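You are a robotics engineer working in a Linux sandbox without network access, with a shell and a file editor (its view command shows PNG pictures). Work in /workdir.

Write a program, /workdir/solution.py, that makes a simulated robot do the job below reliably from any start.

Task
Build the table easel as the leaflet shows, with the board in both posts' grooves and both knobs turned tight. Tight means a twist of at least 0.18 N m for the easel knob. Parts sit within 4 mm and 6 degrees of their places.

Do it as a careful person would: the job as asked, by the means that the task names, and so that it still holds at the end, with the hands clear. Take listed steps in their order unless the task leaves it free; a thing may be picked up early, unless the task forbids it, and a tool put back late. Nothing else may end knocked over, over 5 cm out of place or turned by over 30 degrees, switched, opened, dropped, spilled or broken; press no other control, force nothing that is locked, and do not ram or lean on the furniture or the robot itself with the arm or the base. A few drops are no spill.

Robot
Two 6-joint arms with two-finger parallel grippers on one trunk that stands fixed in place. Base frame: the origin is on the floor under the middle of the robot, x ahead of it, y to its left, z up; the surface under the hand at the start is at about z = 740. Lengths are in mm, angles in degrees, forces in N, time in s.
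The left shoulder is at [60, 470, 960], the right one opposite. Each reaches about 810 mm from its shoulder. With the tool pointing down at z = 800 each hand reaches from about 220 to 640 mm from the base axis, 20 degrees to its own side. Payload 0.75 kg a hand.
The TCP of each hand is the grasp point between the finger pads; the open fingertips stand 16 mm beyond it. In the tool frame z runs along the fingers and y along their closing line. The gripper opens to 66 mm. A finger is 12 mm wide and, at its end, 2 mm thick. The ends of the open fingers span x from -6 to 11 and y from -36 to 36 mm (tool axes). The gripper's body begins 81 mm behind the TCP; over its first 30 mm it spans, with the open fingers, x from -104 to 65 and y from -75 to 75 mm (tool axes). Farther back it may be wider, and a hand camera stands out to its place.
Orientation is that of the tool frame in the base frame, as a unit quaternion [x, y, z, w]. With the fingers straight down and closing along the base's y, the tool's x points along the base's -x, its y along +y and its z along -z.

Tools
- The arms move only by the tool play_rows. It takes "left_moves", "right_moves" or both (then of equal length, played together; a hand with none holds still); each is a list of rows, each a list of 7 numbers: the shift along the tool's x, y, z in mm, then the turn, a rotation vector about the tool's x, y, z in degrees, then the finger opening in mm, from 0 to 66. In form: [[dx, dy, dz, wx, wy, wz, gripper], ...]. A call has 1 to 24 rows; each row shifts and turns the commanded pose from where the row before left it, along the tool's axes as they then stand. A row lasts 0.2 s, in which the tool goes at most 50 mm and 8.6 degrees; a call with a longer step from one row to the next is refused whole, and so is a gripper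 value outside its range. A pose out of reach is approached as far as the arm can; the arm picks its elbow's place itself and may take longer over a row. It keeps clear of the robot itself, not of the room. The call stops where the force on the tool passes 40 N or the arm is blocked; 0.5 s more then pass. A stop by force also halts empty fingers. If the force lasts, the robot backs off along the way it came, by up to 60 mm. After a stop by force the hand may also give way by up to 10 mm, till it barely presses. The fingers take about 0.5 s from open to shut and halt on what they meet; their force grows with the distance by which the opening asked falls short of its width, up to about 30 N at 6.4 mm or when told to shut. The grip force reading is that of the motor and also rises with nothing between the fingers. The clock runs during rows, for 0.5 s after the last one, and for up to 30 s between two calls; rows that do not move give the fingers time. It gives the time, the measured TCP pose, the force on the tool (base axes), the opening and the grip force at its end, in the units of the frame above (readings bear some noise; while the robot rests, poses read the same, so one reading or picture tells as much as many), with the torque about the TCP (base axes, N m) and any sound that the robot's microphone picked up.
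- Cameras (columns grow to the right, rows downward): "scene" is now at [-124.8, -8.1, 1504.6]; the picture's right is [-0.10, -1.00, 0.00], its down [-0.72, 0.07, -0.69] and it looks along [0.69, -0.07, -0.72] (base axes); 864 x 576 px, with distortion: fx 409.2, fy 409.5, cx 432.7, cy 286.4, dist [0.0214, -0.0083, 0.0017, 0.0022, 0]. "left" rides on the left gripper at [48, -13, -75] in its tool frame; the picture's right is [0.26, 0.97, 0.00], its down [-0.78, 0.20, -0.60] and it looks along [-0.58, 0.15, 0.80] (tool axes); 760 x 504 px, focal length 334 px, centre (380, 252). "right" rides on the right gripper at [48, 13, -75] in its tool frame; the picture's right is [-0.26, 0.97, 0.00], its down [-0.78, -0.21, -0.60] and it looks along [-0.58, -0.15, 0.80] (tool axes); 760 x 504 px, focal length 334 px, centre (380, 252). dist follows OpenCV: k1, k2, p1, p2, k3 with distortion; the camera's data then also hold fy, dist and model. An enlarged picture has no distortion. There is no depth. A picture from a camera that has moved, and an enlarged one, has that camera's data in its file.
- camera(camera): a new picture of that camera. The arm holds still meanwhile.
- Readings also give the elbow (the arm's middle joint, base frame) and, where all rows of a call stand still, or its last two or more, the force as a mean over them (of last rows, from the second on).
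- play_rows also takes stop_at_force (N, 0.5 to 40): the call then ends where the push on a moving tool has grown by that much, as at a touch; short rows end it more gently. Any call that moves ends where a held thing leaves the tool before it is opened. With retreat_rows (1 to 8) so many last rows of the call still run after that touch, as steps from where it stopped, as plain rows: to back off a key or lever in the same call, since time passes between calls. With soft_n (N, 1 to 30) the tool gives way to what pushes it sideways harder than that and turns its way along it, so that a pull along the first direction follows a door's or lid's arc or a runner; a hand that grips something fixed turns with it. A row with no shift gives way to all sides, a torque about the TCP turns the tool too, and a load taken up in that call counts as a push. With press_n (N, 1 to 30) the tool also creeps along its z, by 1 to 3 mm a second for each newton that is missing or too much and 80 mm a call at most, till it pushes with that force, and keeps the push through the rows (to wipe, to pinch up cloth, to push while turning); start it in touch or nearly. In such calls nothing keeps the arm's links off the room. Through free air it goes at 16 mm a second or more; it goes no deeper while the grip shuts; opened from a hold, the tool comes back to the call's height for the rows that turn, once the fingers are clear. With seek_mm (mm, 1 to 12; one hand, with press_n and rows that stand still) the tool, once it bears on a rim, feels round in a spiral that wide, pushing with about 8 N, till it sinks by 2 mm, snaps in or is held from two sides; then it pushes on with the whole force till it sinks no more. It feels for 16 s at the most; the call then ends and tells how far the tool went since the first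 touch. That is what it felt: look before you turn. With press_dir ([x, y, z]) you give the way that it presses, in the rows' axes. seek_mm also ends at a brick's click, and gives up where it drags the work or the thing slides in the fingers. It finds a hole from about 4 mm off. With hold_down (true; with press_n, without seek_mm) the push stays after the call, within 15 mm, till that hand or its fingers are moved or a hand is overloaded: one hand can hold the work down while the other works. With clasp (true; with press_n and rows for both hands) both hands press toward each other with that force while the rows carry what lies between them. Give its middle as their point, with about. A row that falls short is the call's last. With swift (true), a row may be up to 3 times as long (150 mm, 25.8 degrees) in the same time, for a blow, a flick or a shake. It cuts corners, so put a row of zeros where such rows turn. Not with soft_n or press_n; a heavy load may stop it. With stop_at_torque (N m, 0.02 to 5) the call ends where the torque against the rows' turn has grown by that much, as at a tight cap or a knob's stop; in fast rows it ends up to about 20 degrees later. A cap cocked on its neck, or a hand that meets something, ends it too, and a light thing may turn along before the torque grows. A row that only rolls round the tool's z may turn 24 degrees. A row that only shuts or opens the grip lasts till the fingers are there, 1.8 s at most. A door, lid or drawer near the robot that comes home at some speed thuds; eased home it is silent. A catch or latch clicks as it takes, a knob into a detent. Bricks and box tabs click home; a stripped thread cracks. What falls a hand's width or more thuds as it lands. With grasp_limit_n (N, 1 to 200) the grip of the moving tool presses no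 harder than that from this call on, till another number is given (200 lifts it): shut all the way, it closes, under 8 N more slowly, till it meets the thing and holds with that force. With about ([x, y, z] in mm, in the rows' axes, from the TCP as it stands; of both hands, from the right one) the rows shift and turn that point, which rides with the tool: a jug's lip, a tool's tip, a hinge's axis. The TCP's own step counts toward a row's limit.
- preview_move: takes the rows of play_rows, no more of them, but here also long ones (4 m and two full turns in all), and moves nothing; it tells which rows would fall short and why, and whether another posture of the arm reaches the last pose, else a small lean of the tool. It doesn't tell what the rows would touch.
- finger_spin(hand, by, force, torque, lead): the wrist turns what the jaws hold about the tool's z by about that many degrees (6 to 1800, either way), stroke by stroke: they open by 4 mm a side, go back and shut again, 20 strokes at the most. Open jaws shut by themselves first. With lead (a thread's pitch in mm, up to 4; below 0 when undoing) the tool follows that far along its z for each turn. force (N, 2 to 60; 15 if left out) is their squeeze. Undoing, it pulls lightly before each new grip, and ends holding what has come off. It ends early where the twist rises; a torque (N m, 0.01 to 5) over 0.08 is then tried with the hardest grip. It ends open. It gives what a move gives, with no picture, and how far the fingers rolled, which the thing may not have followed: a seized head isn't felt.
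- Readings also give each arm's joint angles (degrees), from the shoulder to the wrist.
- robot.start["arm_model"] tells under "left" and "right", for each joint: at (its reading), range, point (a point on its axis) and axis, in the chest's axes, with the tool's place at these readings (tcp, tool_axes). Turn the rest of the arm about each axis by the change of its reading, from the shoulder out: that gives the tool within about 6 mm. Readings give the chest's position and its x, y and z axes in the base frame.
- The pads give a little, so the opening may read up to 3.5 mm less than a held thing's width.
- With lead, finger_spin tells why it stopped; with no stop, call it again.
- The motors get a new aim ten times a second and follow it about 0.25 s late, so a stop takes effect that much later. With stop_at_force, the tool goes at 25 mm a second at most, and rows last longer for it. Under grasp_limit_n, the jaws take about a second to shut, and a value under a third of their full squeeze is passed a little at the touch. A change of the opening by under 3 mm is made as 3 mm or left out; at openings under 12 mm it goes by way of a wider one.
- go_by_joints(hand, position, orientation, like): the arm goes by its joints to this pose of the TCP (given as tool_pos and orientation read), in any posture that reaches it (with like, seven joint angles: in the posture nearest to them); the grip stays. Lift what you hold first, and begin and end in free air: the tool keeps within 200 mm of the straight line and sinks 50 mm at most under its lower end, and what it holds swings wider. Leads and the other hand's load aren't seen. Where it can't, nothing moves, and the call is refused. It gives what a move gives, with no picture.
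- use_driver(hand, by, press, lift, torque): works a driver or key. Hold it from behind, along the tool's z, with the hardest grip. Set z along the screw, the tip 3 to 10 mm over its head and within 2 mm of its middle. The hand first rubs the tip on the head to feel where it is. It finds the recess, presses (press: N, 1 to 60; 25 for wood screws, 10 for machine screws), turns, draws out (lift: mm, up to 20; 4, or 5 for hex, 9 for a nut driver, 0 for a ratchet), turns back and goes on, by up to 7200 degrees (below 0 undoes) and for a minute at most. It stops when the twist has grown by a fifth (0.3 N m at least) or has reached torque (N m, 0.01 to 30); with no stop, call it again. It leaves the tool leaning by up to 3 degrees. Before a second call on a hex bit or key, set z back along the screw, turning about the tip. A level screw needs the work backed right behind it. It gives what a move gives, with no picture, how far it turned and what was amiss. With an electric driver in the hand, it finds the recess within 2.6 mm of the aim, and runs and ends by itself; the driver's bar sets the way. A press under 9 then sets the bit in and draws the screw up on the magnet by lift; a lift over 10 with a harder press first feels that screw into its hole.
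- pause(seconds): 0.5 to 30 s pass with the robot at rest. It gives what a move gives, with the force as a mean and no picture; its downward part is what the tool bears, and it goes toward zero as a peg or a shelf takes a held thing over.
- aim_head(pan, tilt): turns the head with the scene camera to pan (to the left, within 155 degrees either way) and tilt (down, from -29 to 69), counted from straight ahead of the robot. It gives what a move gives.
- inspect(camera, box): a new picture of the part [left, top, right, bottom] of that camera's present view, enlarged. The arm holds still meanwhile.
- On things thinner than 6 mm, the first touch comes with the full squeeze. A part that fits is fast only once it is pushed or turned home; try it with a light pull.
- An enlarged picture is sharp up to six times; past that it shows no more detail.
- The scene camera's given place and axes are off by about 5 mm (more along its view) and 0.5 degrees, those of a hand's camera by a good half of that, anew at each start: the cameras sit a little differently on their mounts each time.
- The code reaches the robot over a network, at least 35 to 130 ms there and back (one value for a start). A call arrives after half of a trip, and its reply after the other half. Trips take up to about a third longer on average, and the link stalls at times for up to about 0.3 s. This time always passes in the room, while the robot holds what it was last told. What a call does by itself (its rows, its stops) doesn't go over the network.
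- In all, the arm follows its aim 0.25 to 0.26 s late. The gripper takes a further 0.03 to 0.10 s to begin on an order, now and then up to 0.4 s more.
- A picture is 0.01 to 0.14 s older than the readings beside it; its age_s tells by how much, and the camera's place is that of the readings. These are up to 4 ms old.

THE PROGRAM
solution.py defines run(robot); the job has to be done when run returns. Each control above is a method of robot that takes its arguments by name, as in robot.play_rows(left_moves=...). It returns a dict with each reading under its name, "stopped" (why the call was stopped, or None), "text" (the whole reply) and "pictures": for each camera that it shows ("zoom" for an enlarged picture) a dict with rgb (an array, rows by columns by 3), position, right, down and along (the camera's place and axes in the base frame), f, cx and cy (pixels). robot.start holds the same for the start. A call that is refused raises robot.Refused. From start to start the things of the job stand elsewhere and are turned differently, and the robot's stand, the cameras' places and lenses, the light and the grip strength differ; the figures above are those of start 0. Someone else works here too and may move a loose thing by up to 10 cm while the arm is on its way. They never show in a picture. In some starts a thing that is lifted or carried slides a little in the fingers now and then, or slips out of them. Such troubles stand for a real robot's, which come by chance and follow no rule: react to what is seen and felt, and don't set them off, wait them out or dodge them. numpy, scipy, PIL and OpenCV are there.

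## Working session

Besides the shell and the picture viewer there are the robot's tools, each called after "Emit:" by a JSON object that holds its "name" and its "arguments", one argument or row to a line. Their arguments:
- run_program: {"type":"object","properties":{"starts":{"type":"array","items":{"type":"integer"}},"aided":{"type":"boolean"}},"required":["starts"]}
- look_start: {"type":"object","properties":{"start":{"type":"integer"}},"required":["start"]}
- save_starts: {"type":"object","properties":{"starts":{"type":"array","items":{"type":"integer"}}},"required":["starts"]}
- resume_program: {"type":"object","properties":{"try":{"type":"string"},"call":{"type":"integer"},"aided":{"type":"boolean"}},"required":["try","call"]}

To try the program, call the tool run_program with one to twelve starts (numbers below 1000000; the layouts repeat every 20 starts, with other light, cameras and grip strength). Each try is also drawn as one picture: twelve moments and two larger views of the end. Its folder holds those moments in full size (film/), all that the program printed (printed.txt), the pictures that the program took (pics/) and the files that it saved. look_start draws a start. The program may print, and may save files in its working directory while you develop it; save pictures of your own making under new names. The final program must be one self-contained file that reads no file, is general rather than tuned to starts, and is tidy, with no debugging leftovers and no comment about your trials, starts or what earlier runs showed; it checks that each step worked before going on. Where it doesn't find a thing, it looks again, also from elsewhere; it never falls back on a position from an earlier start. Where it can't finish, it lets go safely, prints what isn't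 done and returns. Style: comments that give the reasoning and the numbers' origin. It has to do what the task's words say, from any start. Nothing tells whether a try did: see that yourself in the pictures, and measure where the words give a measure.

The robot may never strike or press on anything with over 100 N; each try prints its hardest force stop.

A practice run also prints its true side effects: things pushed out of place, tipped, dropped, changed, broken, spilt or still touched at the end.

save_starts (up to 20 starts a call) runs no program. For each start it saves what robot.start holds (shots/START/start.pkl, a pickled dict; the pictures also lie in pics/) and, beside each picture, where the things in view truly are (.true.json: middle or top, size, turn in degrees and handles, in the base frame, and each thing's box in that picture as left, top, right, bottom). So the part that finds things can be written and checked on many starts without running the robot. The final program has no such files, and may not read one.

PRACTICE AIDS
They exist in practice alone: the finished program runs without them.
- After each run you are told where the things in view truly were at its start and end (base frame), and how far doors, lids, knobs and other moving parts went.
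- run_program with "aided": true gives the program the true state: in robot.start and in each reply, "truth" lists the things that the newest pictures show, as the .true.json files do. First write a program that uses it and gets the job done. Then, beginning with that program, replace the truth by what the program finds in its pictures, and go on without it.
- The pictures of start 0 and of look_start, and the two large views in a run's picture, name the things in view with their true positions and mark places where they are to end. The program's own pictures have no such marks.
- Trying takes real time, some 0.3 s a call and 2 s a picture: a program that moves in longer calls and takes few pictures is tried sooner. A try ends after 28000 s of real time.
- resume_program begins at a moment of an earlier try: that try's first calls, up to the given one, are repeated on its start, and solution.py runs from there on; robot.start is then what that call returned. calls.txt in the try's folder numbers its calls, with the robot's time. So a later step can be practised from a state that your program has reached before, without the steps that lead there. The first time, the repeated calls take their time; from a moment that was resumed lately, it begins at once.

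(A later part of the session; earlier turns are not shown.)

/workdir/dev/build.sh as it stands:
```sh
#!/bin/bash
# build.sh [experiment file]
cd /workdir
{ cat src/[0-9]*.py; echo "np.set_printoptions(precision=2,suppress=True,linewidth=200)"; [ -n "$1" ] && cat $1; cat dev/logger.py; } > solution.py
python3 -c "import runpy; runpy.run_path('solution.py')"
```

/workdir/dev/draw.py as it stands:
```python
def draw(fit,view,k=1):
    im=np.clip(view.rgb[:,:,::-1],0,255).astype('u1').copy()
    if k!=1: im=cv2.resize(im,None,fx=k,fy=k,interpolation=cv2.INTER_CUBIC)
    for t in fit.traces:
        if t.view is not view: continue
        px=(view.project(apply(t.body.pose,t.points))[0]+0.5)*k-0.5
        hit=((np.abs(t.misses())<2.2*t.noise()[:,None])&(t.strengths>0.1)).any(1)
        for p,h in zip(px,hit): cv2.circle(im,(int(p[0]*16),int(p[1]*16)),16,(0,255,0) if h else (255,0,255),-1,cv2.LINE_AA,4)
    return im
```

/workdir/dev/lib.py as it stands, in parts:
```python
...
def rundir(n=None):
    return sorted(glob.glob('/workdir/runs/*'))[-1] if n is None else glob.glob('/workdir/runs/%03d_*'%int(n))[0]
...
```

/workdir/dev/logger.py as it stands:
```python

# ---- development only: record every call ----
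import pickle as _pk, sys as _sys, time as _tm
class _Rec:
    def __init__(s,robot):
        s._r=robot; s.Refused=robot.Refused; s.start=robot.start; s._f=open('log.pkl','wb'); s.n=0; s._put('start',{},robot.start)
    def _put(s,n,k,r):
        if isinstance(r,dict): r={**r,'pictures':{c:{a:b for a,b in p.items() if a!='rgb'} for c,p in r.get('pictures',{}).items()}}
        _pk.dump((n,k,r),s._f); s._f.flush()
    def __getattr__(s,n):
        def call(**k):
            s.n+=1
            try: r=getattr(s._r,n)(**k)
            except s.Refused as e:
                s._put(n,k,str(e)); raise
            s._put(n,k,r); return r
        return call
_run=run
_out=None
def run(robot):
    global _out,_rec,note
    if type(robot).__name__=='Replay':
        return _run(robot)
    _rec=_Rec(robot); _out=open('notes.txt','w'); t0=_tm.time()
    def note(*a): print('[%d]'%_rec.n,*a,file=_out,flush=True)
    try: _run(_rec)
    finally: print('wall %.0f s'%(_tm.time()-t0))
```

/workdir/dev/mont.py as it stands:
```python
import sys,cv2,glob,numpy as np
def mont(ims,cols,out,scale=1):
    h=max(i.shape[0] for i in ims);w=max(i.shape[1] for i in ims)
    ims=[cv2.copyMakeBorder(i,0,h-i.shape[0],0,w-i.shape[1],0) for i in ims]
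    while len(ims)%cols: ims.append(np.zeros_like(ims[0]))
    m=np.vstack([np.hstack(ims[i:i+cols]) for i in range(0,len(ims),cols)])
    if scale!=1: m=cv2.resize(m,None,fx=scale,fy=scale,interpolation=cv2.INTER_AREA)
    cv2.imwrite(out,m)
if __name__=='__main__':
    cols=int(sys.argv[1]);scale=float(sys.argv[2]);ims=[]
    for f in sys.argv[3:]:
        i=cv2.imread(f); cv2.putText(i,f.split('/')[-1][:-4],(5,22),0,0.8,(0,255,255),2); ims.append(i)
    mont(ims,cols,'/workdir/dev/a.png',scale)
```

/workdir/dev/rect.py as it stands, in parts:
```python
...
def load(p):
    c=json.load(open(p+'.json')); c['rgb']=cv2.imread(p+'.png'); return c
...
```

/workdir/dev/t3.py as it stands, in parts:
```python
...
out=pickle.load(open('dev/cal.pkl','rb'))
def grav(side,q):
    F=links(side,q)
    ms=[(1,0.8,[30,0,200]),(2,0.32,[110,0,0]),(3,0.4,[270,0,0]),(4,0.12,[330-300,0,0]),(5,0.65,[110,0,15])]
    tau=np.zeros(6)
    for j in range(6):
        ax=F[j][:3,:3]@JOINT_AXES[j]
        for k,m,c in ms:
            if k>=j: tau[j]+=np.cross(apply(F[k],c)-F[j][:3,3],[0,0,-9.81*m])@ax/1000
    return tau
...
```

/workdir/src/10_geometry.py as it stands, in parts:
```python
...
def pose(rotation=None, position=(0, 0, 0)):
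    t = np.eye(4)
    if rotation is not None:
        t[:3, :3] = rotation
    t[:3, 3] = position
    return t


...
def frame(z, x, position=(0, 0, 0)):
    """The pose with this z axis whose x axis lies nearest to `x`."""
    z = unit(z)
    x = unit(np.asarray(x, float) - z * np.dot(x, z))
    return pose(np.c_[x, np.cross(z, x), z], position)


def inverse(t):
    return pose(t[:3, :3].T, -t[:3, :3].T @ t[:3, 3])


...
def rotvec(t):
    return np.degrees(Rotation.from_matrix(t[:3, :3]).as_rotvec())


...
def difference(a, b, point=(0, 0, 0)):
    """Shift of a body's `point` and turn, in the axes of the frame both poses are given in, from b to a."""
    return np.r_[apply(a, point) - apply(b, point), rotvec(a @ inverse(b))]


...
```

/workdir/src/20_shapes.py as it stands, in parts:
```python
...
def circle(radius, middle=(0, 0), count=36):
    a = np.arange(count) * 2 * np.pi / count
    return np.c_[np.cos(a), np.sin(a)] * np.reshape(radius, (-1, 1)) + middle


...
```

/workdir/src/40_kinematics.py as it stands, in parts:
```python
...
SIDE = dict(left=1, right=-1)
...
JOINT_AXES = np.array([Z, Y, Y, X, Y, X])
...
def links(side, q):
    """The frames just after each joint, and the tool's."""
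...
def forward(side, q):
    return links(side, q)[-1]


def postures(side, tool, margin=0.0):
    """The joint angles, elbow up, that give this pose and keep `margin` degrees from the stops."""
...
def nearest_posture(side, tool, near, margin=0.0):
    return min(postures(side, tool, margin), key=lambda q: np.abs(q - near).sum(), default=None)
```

```bash
cd /workdir; R=$(ls -d runs/* | tail -1); ls $R; cat > dev/t5.py <<'EOF'
exec(open('/workdir/dev/lib.py').read())
D=pickle.load(open(glob.glob(rundir()+'/**/fr.pkl',recursive=True)[0],'rb'))
print(np.std([difference(forward(SIDE[d[0]],d[3]),d[4]) for d in D],0),np.mean([difference(forward(SIDE[d[0]],d[3]),d[4]) for d in D],0))
Q=np.array([np.r_[(q:=nearest_posture(SIDE[d[0]],d[4],d[3]))[:3],(q[3:]+d[3][3:])/2] for d in D]);C=np.array([d[2] for d in D])
for i in range(6,16): print(D[i][1],C[i]-C[i-1],Q[i]-Q[i-1],C[i]-Q[i])
for b in range(0,len(D),22):
    s=slice(b+1,b+22); dq=Q[s]-Q[b:b+21]; off=(C-Q)[s]
    up=np.array([[np.median(off[dq[:,j]>0.2,j]),np.std(off[dq[:,j]>0.2,j]),np.median(off[dq[:,j]<-0.2,j]),np.std(off[dq[:,j]<-0.2,j])] for j in range(6)])
    print(D[b][0],Q[b].round(),'mid',(up[:,0]+up[:,2])/2,'db',(up[:,0]-up[:,2])/2,'sd',(up[:,1]+up[:,3])/2)
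EOF
python3 dev/t5.py
```

```text
calls.txt
film
film.png
fr.pkl
log.pkl
notes.txt
pics
printed.txt
solution.py
[0.26 0.25 0.33 0.07 0.06 0.08] [ 0.    0.03 -0.09  0.01 -0.    0.01]
6 [-0.29  0.96 -2.66 -0.28  0.45  2.43] [ 0.    1.   -2.    0.02  0.64  2.18] [ 0.06 -0.58 -0.79 -0.13 -0.13  0.67]
7 [-0.89 -1.76 -0.92  1.5  -0.31  0.88] [-0.66 -0.01 -1.35  1.19  0.02  1.01] [-0.16 -2.33 -0.36  0.19 -0.46  0.54]
8 [0. 0. 0. 0. 0. 0.] [ 0.   -0.07 -0.01 -0.01 -0.04  0.  ] [-0.17 -2.26 -0.35  0.19 -0.42  0.53]
9 [0. 0. 0. 0. 0. 0.] [-0.    0.01 -0.07 -0.    0.03 -0.  ] [-0.17 -2.26 -0.28  0.19 -0.45  0.53]
10 [-1.86  1.59  1.37 -1.96  0.28  0.4 ] [-1.87  0.05  1.15 -1.49 -0.16  0.57] [-0.16 -0.72 -0.06 -0.28 -0.01  0.36]
11 [ 1.23  0.8   2.43  0.85 -0.35 -2.14] [ 0.84  0.09  2.79  0.41 -0.39 -1.32] [ 0.24 -0.   -0.42  0.16  0.04 -0.46]
12 [ 1.41 -0.95 -1.61  0.06  0.91 -1.64] [ 1.4   0.07 -1.13  0.35  0.97 -1.93] [ 0.25 -1.03 -0.9  -0.13 -0.03 -0.18]
13 [-1.77 -3.26  0.69  0.25  1.58  0.28] [-1.49 -2.35 -0.07  0.17  1.51 -0.02] [-0.02 -1.94 -0.14 -0.05  0.04  0.13]
14 [0. 0. 0. 0. 0. 0.] [-0.06 -0.02 -0.06  0.09  0.13 -0.04] [ 0.04 -1.92 -0.08 -0.14 -0.09  0.17]
15 [-0.11  1.54 -1.12 -1.44 -1.93  2.3 ] [ 0.02 -0.04  0.07 -1.18 -1.94  2.1 ] [-0.1  -0.34 -1.27 -0.4  -0.08  0.37]
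right [49. 31. 78. -3. 75. 50.] mid [ 0.07 -1.29 -0.45 -0.08 -0.1   0.08] db [0.23 0.71 0.39 0.2  0.1  0.34] sd [0.1  0.12 0.29 0.13 0.22 0.13]
right [ 52.  41.  71.  45.  40. -65.] mid [ 0.15 -1.47 -0.75  0.46  0.01 -0.28] db [0.41 0.56 0.64 0.15 0.15 0.29] sd [0.56 0.43 0.16 0.32 0.22 0.4 ]
right [  24.   47.   60.   16.  109. -156.] mid [-0.11 -1.26 -0.53  0.13  0.2   0.03] db [0.21 0.76 0.45 0.14 0.2  0.3 ] sd [0.1  0.16 0.37 0.11 0.19 0.14]
right [  43.    7.  127.  -72.   32. -166.] mid [-0.08 -0.77 -0.54 -0.43  0.08  0.17] db [0.31 0.53 0.46 0.09 0.13 0.34] sd [0.1  0.1  0.16 0.25 0.16 0.21]
left [-50.  31.  78.  -0.  72. -49.] mid [ 0.05 -1.25 -0.32  0.02 -0.07  0.  ] db [0.25 0.73 0.41 0.18 0.15 0.31] sd [0.09 0.12 0.28 0.12 0.26 0.27]
left [-50.  41.  72. -42.  41.  66.] mid [-0.09 -1.31 -0.64 -0.19 -0.1   0.  ] db [0.15 0.81 0.26 0.23 0.01 0.01] sd [0.13 0.11 0.28 0.3  0.19 0.28]
left [-21.  47.  59. -11. 106. 158.] mid [-0.04 -1.2  -0.65 -0.22  0.24 -0.02] db [0.19 0.78 0.38 0.19 0.19 0.43] sd [0.11 0.39 0.23 0.14 0.22 0.17]
left [-45.   9. 125.  72.  31. -12.] mid [-0.04 -0.81 -0.4   0.3  -0.01 -0.29] db [ 0.28  0.59  0.33 -0.19  0.09  0.1 ] sd [0.15 0.11 0.25 0.4  0.19 0.53]
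```

```bash
cd /workdir; cat >> dev/t5.py <<'EOF'
print()
im=np.full((6*150,1780,3),255,'u1')
for j in range(6):
    y0=j*150+(75 if j not in(1,2) else 25); cv2.line(im,(0,y0),(1780,y0),(200,200,200))
    for k in (-1,1): cv2.line(im,(0,y0+k*50),(1780,y0+k*50),(235,235,235))
    for i in range(len(D)):
        d=Q[i,j]-Q[i-1,j]; col=(0,0,255) if d>0.15 else (255,0,0) if d<-0.15 else (0,160,0)
        if D[i][1]==0: cv2.line(im,(i*10+5,0),(i*10+5,900),(0,0,0))
        cv2.circle(im,(i*10+10,int(y0-50*(C-Q)[i,j])),4 if D[i][1]%2 else 2,col,-1)
cv2.imwrite('dev/a.png',im)
print([d[-1] for d in D if d[-1]])
EOF
python3 dev/t5.py | tail -1
```

```text
[]
```

View /workdir/dev/a.png

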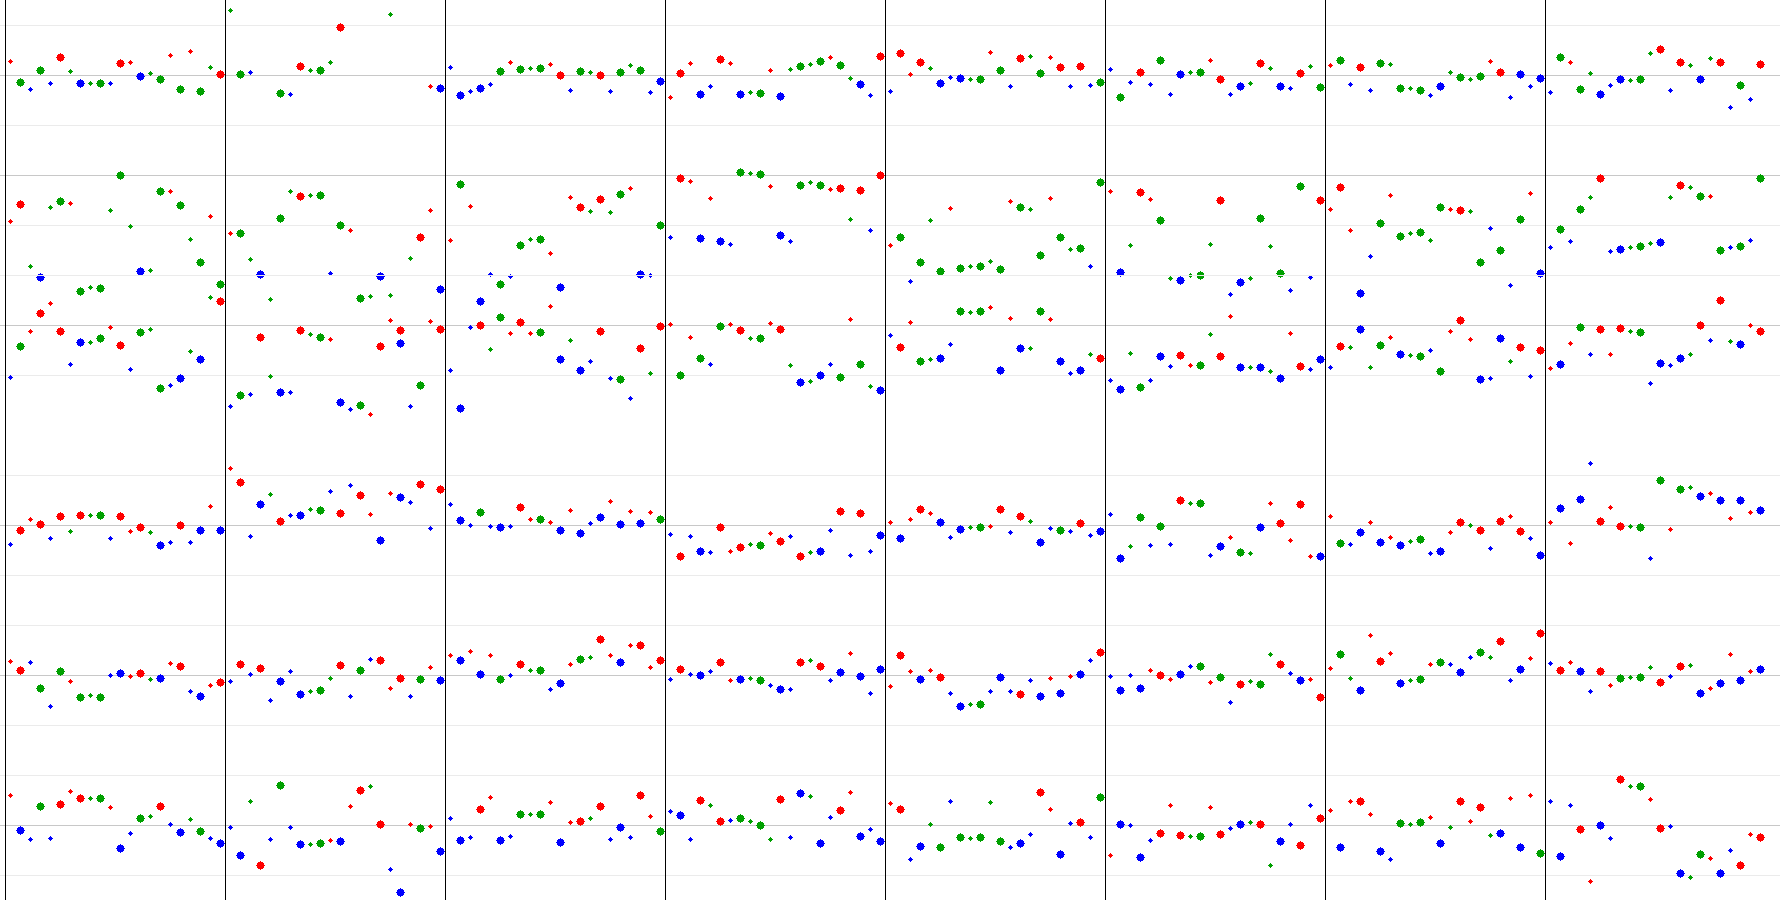

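```bash
cd /workdir; cat > dev/e2.py <<'EOF'
def run(robot):
    D=[]
    def rd(r,h):
        s=-SIDE[h]; q=np.array(r[h+'_joint angles'])[[0,1,3,4,5,6]]*[s,1,1,s,1,s]
        T=pose(Rotation.from_quat(r[h+'_orientation']).as_matrix(),r[h+'_tool_pos'])
        return q,T
    T={h:frame([0,-SIDE[h]*(h=='left'),-1],[-1,0,0],(380,200*SIDE[h],900)) for h in SIDE}; q0={}
    for h in SIDE:
        robot.go_by_joints(hand=h,position=T[h][:3,3].tolist(),orientation=Rotation.from_matrix(T[h][:3,:3]).as_quat().tolist()); q0[h]=postures(SIDE[h],T[h])[0]
    tri=lambda x:np.abs((x-0.25)%1*4-2)-1
    for k in range(110):
        mv={};qs={}
        for h in SIDE:
            qs[h]=q0[h]+tri(k/np.array([37,52,44,31,28,40]))*[.8,1.8,1.2,.9,.9,1]
            N=forward(SIDE[h],qs[h]); d=inverse(T[h])@N; mv[h+'_moves']=[[*d[:3,3].tolist(),*rotvec(d).tolist(),66]]; T[h]=N
        r=robot.play_rows(**mv)
        for h in SIDE: D.append((h,k,qs[h],*rd(r,h),r[h+'_wrist_force'],r[h+'_moment'],r['time_s'],r['stopped']))
    _pk.dump(D,open('fr.pkl','wb'))
    def show(tag,r): note(tag,r['time_s'],r['right_tool_pos'],r['right_wrist_force'],r['stopped'],[l for l in r['text'].split('\n') if not l.startswith(('left','right_','chest','head','time','right j'))])
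    robot.go_by_joints(hand='right',position=[418,-120,830],orientation=[0,1,0,0])
    show('close',robot.play_rows(right_moves=[[0,0,0,0,0,0,0]]))
    show('touch',robot.play_rows(right_moves=[[0,0,3,0,0,0,0]]*20,stop_at_force=8))
    show('zero',robot.play_rows(right_moves=[[0,0,0,0,0,0,0]]*2))
    for i in range(4): show('+2',robot.play_rows(right_moves=[[0,0,2,0,0,0,0]]))
    show('up30',robot.play_rows(right_moves=[[0,0,-10,0,0,0,0]]*3))
    show('press',robot.play_rows(right_moves=[[0,0,0,0,0,0,0]]*15,press_n=8))
    show('zero',robot.play_rows(right_moves=[[0,0,0,0,0,0,0]]*2))
    show('up30',robot.play_rows(right_moves=[[0,0,-10,0,0,0,0]]*3))
EOF
dev/build.sh dev/e2.py
cat > dev/t5.py <<'EOF'
exec(open('/workdir/dev/lib.py').read())
DD=pickle.load(open(glob.glob(rundir()+'/**/fr.pkl',recursive=True)[0],'rb'))
im=np.full((6*150,1780,3),255,'u1')
for n,h in enumerate(SIDE):
  D=[d for d in DD if d[0]==h]
  Q=np.array([np.r_[(q:=nearest_posture(SIDE[d[0]],d[4],d[3]))[:3],(q[3:]+d[3][3:])/2] for d in D]);C=np.array([d[2] for d in D])
  for j in range(6):
    y0=j*150+75; s=[60,30,45,60,60,60][j]
    for A,col in((C,(200,0,0)),(Q,(0,0,255))):
        m=C[:,j].mean() if A is C else Q[:,j].mean()
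        for i in range(len(D)): cv2.circle(im,(n*890+i*8+5,int(y0-s*(A[i,j]-m))),2,col,-1)
  print(Q.mean(0),(C-Q).mean(0))
cv2.imwrite('dev/a.png',im)
EOF
```

```text
(no output)
```

Emit:
{"name": "run_program", "arguments": {
  "starts": [0]
}}

```text
start 0: the program ran to its end; ended at 108 s after 124 calls; force stops 0; side effects: none; picture: runs/009_start0/film.png
truly, at the start (base frame, mm): easel base middle [418.0, -96.0, 755.0], turned -93.0 degrees; roll fork middle [348.0, 205.0, 750.0], turned -91.0 degrees; grooved post middle [462.0, -314.0, 755.0], turned -51.0 degrees; water cup middle [355.0, 338.0, 771.0], turned -95.0 degrees; roll fork middle [342.0, 137.0, 750.0], turned -98.0 degrees; grooved post middle [462.0, -368.0, 755.0], turned -51.0 degrees; water cup middle [349.0, 266.0, 771.0], turned -95.0 degrees; easel board middle [501.0, 225.0, 758.0], turned -95.0 degrees; easel rail middle [462.0, -426.0, 750.0], turned 1.0 degrees; paper roll middle [458.0, -504.0, 767.0], turned 1.0 degrees; easel knob middle [309.0, -349.0, 754.0], turned 91.0 degrees; easel knob middle [310.0, -429.0, 754.0], turned 91.0 degrees; easel tray middle [441.0, 230.0, 748.0], turned -95.0 degrees; easel tray middle [432.0, -418.0, 752.0], turned -89.0 degrees; leaflet middle [758.0, -142.0, 873.0], turned -85.0 degrees
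truly, at the end (base frame, mm): easel base middle [418.0, -96.0, 755.0], turned -93.0 degrees; roll fork middle [348.0, 205.0, 750.0], turned -91.0 degrees; grooved post middle [462.0, -314.0, 755.0], turned -51.0 degrees; water cup middle [355.0, 338.0, 771.0], turned -95.0 degrees; roll fork middle [342.0, 137.0, 750.0], turned -98.0 degrees; grooved post middle [462.0, -368.0, 755.0], turned -51.0 degrees; water cup middle [349.0, 266.0, 771.0], turned -95.0 degrees; easel board middle [501.0, 225.0, 758.0], turned -95.0 degrees; easel rail middle [462.0, -426.0, 750.0], turned 1.0 degrees; paper roll middle [458.0, -504.0, 767.0], turned 1.0 degrees; easel knob middle [309.0, -349.0, 754.0], turned 91.0 degrees; easel knob middle [310.0, -429.0, 754.0], turned 91.0 degrees; easel tray middle [441.0, 230.0, 748.0], turned -95.0 degrees; easel tray middle [432.0, -418.0, 752.0], turned -89.0 degrees; leaflet middle [758.0, -142.0, 873.0], turned -85.0 degrees
wall 74 s
```

```bash
cd /workdir; python3 dev/t5.py; cat $(ls -d runs/* | tail -1)/notes.txt
```

```text
[-21.85  13.01 120.28 -61.51  48.08  21.73] [-0.06 -0.91 -0.51 -0.19  0.05 -0.12]
[40.18 18.61 98.31  0.05 64.71 40.17] [-0.02 -0.99 -0.49  0.01  0.    0.03]
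[114] close 93.5 [413.8, -125.5, 820.6] [-8.0, -9.0, 1.7] None []
[115] touch 97.2 [417.1, -121.6, 788.1] [-2.6, -2.8, 0.9] stopped in row 15 (right hand): the force on the tool changed by as much as was asked; the commanded pose now lies on the row's line, as far along as the tool got ["stopped in row 15 (right hand): the force on the tool changed by as much as was asked; the commanded pose now lies on the row's line, as far along as the tool got"]
[116] zero 98.1 [417.1, -121.6, 788.1] [-2.5, -2.6, -0.6] None []
[117] +2 98.9 [417.2, -121.5, 788.1] [-2.1, -1.9, 1.5] None []
[118] +2 99.7 [417.6, -121.1, 788.0] [0.4, -0.4, 3.4] None []
[119] +2 100.5 [417.7, -121.0, 788.0] [-3.9, -3.0, 5.2] None []
[120] +2 101.3 [417.9, -120.7, 788.0] [-4.6, -4.5, 6.5] None []
[121] up30 102.5 [414.1, -125.2, 799.9] [-0.4, -0.6, -6.0] None []
[122] press 106.1 [420.0, -118.9, 788.1] [0.2, -0.2, 12.0] None []
[123] zero 107.1 [420.0, -118.9, 788.1] [0.7, 0.1, 11.5] None []
[124] up30 108.3 [414.3, -124.4, 795.9] [0.4, 0.1, -5.5] None []
```

View /workdir/dev/a.png

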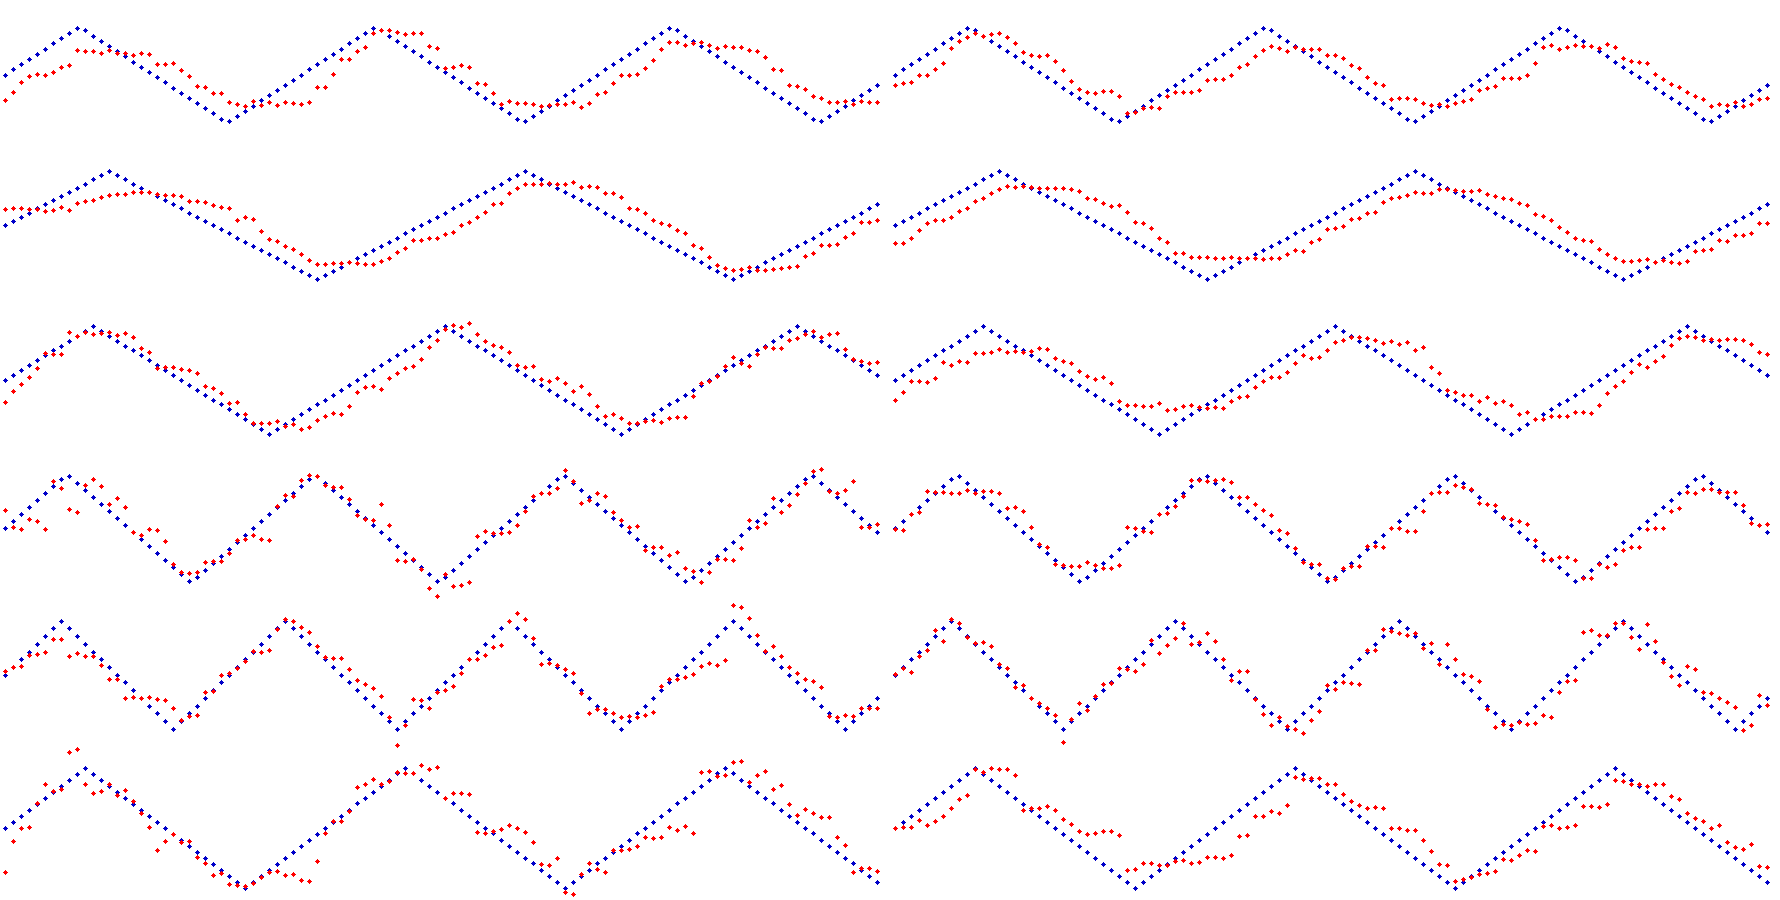

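```bash
cd /workdir; cat > dev/t6.py <<'EOF'
exec(open('/workdir/dev/lib.py').read())
src=open('dev/t3.py').read(); exec(src[src.index('def grav'):src.index('FM=')])
D=pickle.load(open(rundir(8)+'/fr.pkl','rb')); D=D[:22]+D[44:]; n8=len(D)
D+=sorted(pickle.load(open(rundir(9)+'/fr.pkl','rb')),key=lambda d:d[0])
Q=np.array([np.r_[(q:=nearest_posture(SIDE[d[0]],d[4],d[3]))[:3],(q[3:]+d[3][3:])/2] for d in D]);C=np.array([d[2] for d in D])
TAU=[];G=[]
for d,q in zip(D,Q):
    F=links(SIDE[d[0]],q); p=F[-1][:3,3]
    TAU.append([(F[j][:3,:3]@JOINT_AXES[j])@(np.cross((p-F[j][:3,3])/1000,d[5])+d[6]) for j in range(6)]); G.append(grav(SIDE[d[0]],q))
TAU=np.array(TAU);G=np.array(G);off=C-Q; dq=np.r_[np.zeros((1,6)),np.diff(Q,axis=0)]
for j in range(6):
    A=np.c_[off[:,j],G[:,j]] if j else off[:,:1]
    c=np.linalg.lstsq(A,TAU[:,j],rcond=None)[0]; B=np.c_[TAU[:,j],G[:,j]]; c2=np.linalg.lstsq(B,off[:,j],rcond=1e-6)[0]
    m=(np.abs(dq[:,j])>0.2)&(np.arange(len(D))<n8); s=np.sign(dq[:,j]); E=np.c_[G[:,j],s,s*np.abs(G[:,j])][m]; c3=np.linalg.lstsq(E,off[m,j],rcond=1e-6)[0]
    print(j,'K Nm/rad',-c[0]*57.3,-57.3/c2[0],'res',np.std(TAU[:,j]-A@c).round(3),'tau sd',TAU[:,j].std().round(2),'G',G[:,j].min().round(2),G[:,j].max().round(2),'sag/G',c2[1].round(3),'| sag,db,db/G',c3.round(3),np.std(off[m,j]-E@c3).round(2))
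EOF
python3 dev/t6.py
```

```text
0 K Nm/rad 27.044665866468996 419.76967114420296 res 0.482 tau sd 0.5 G 0.0 0.0 sag/G 0.0 | sag,db,db/G [0.   0.22 0.  ] 0.16
1 K Nm/rad 78.39767805508191 159.85608468788604 res 0.814 tau sd 1.14 G 4.69 8.68 sag/G -0.14 | sag,db,db/G [-0.16  0.29  0.05] 0.25
2 K Nm/rad 183.94637636396658 368.52131224199513 res 1.238 tau sd 1.75 G 2.76 3.85 sag/G -0.152 | sag,db,db/G [-0.15  0.52 -0.05] 0.32
3 K Nm/rad 16.48499357216782 275.7104683189939 res 0.275 tau sd 0.29 G -0.24 0.36 sag/G -0.631 | sag,db,db/G [-0.88  0.16 -0.25] 0.27
4 K Nm/rad 37.89911503715566 2185.3218700103007 res 1.089 tau sd 1.1 G -0.51 0.25 sag/G -0.437 | sag,db,db/G [-0.46  0.07  0.24] 0.21
5 K Nm/rad 8.331126275107357 25.416037777943124 res 0.072 tau sd 0.09 G -0.07 0.07 sag/G 1.068 | sag,db,db/G [-0.99  0.25 -2.73] 0.35
```

```bash
cd /workdir; ls; ls src dev runs | head -120; wc -l src/*.py dev/*.py; cat dev/build.sh; nproc; free -g
```

```text
dev
pics
runs
shots
solution.py
src
start0
dev:
a.png
all0.png
all1.png
b.png
build.sh
cal.pkl
chk.py
col.py
dims.py
draw.py
e1.py
e2.py
lib.py
logger.py
mont.py
r2.py
rect.py
t1.py
t2.py
t3.py
t4.py
t5.py
t6.py

runs:
002_start0
003_start0
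004_start0
005_start7
006_start0
007_start0
007_start2
007_start9
008_start0
009_start0

src:
10_geometry.py
20_shapes.py
30_vision.py
40_kinematics.py
kin0.py
   93 src/10_geometry.py
  214 src/20_shapes.py
  240 src/30_vision.py
   57 src/40_kinematics.py
   10 src/kin0.py
   11 dev/chk.py
   22 dev/col.py
   35 dev/dims.py
    9 dev/draw.py
   29 dev/e1.py
   28 dev/e2.py
   27 dev/lib.py
   27 dev/logger.py
   13 dev/mont.py
   12 dev/r2.py
   13 dev/rect.py
    9 dev/t1.py
   29 dev/t2.py
   42 dev/t3.py
   28 dev/t4.py
   13 dev/t5.py
   15 dev/t6.py
  976 total
#!/bin/bash
# build.sh [experiment file]
cd /workdir
{ cat src/[0-9]*.py; echo "np.set_printoptions(precision=2,suppress=True,linewidth=200)"; [ -n "$1" ] && cat $1; cat dev/logger.py; } > solution.py
python3 -c "import runpy; runpy.run_path('solution.py')"
2
               total        used        free      shared  buff/cache   available
Mem:               3           0           3           0           0           3
Swap:              0           0           0
```

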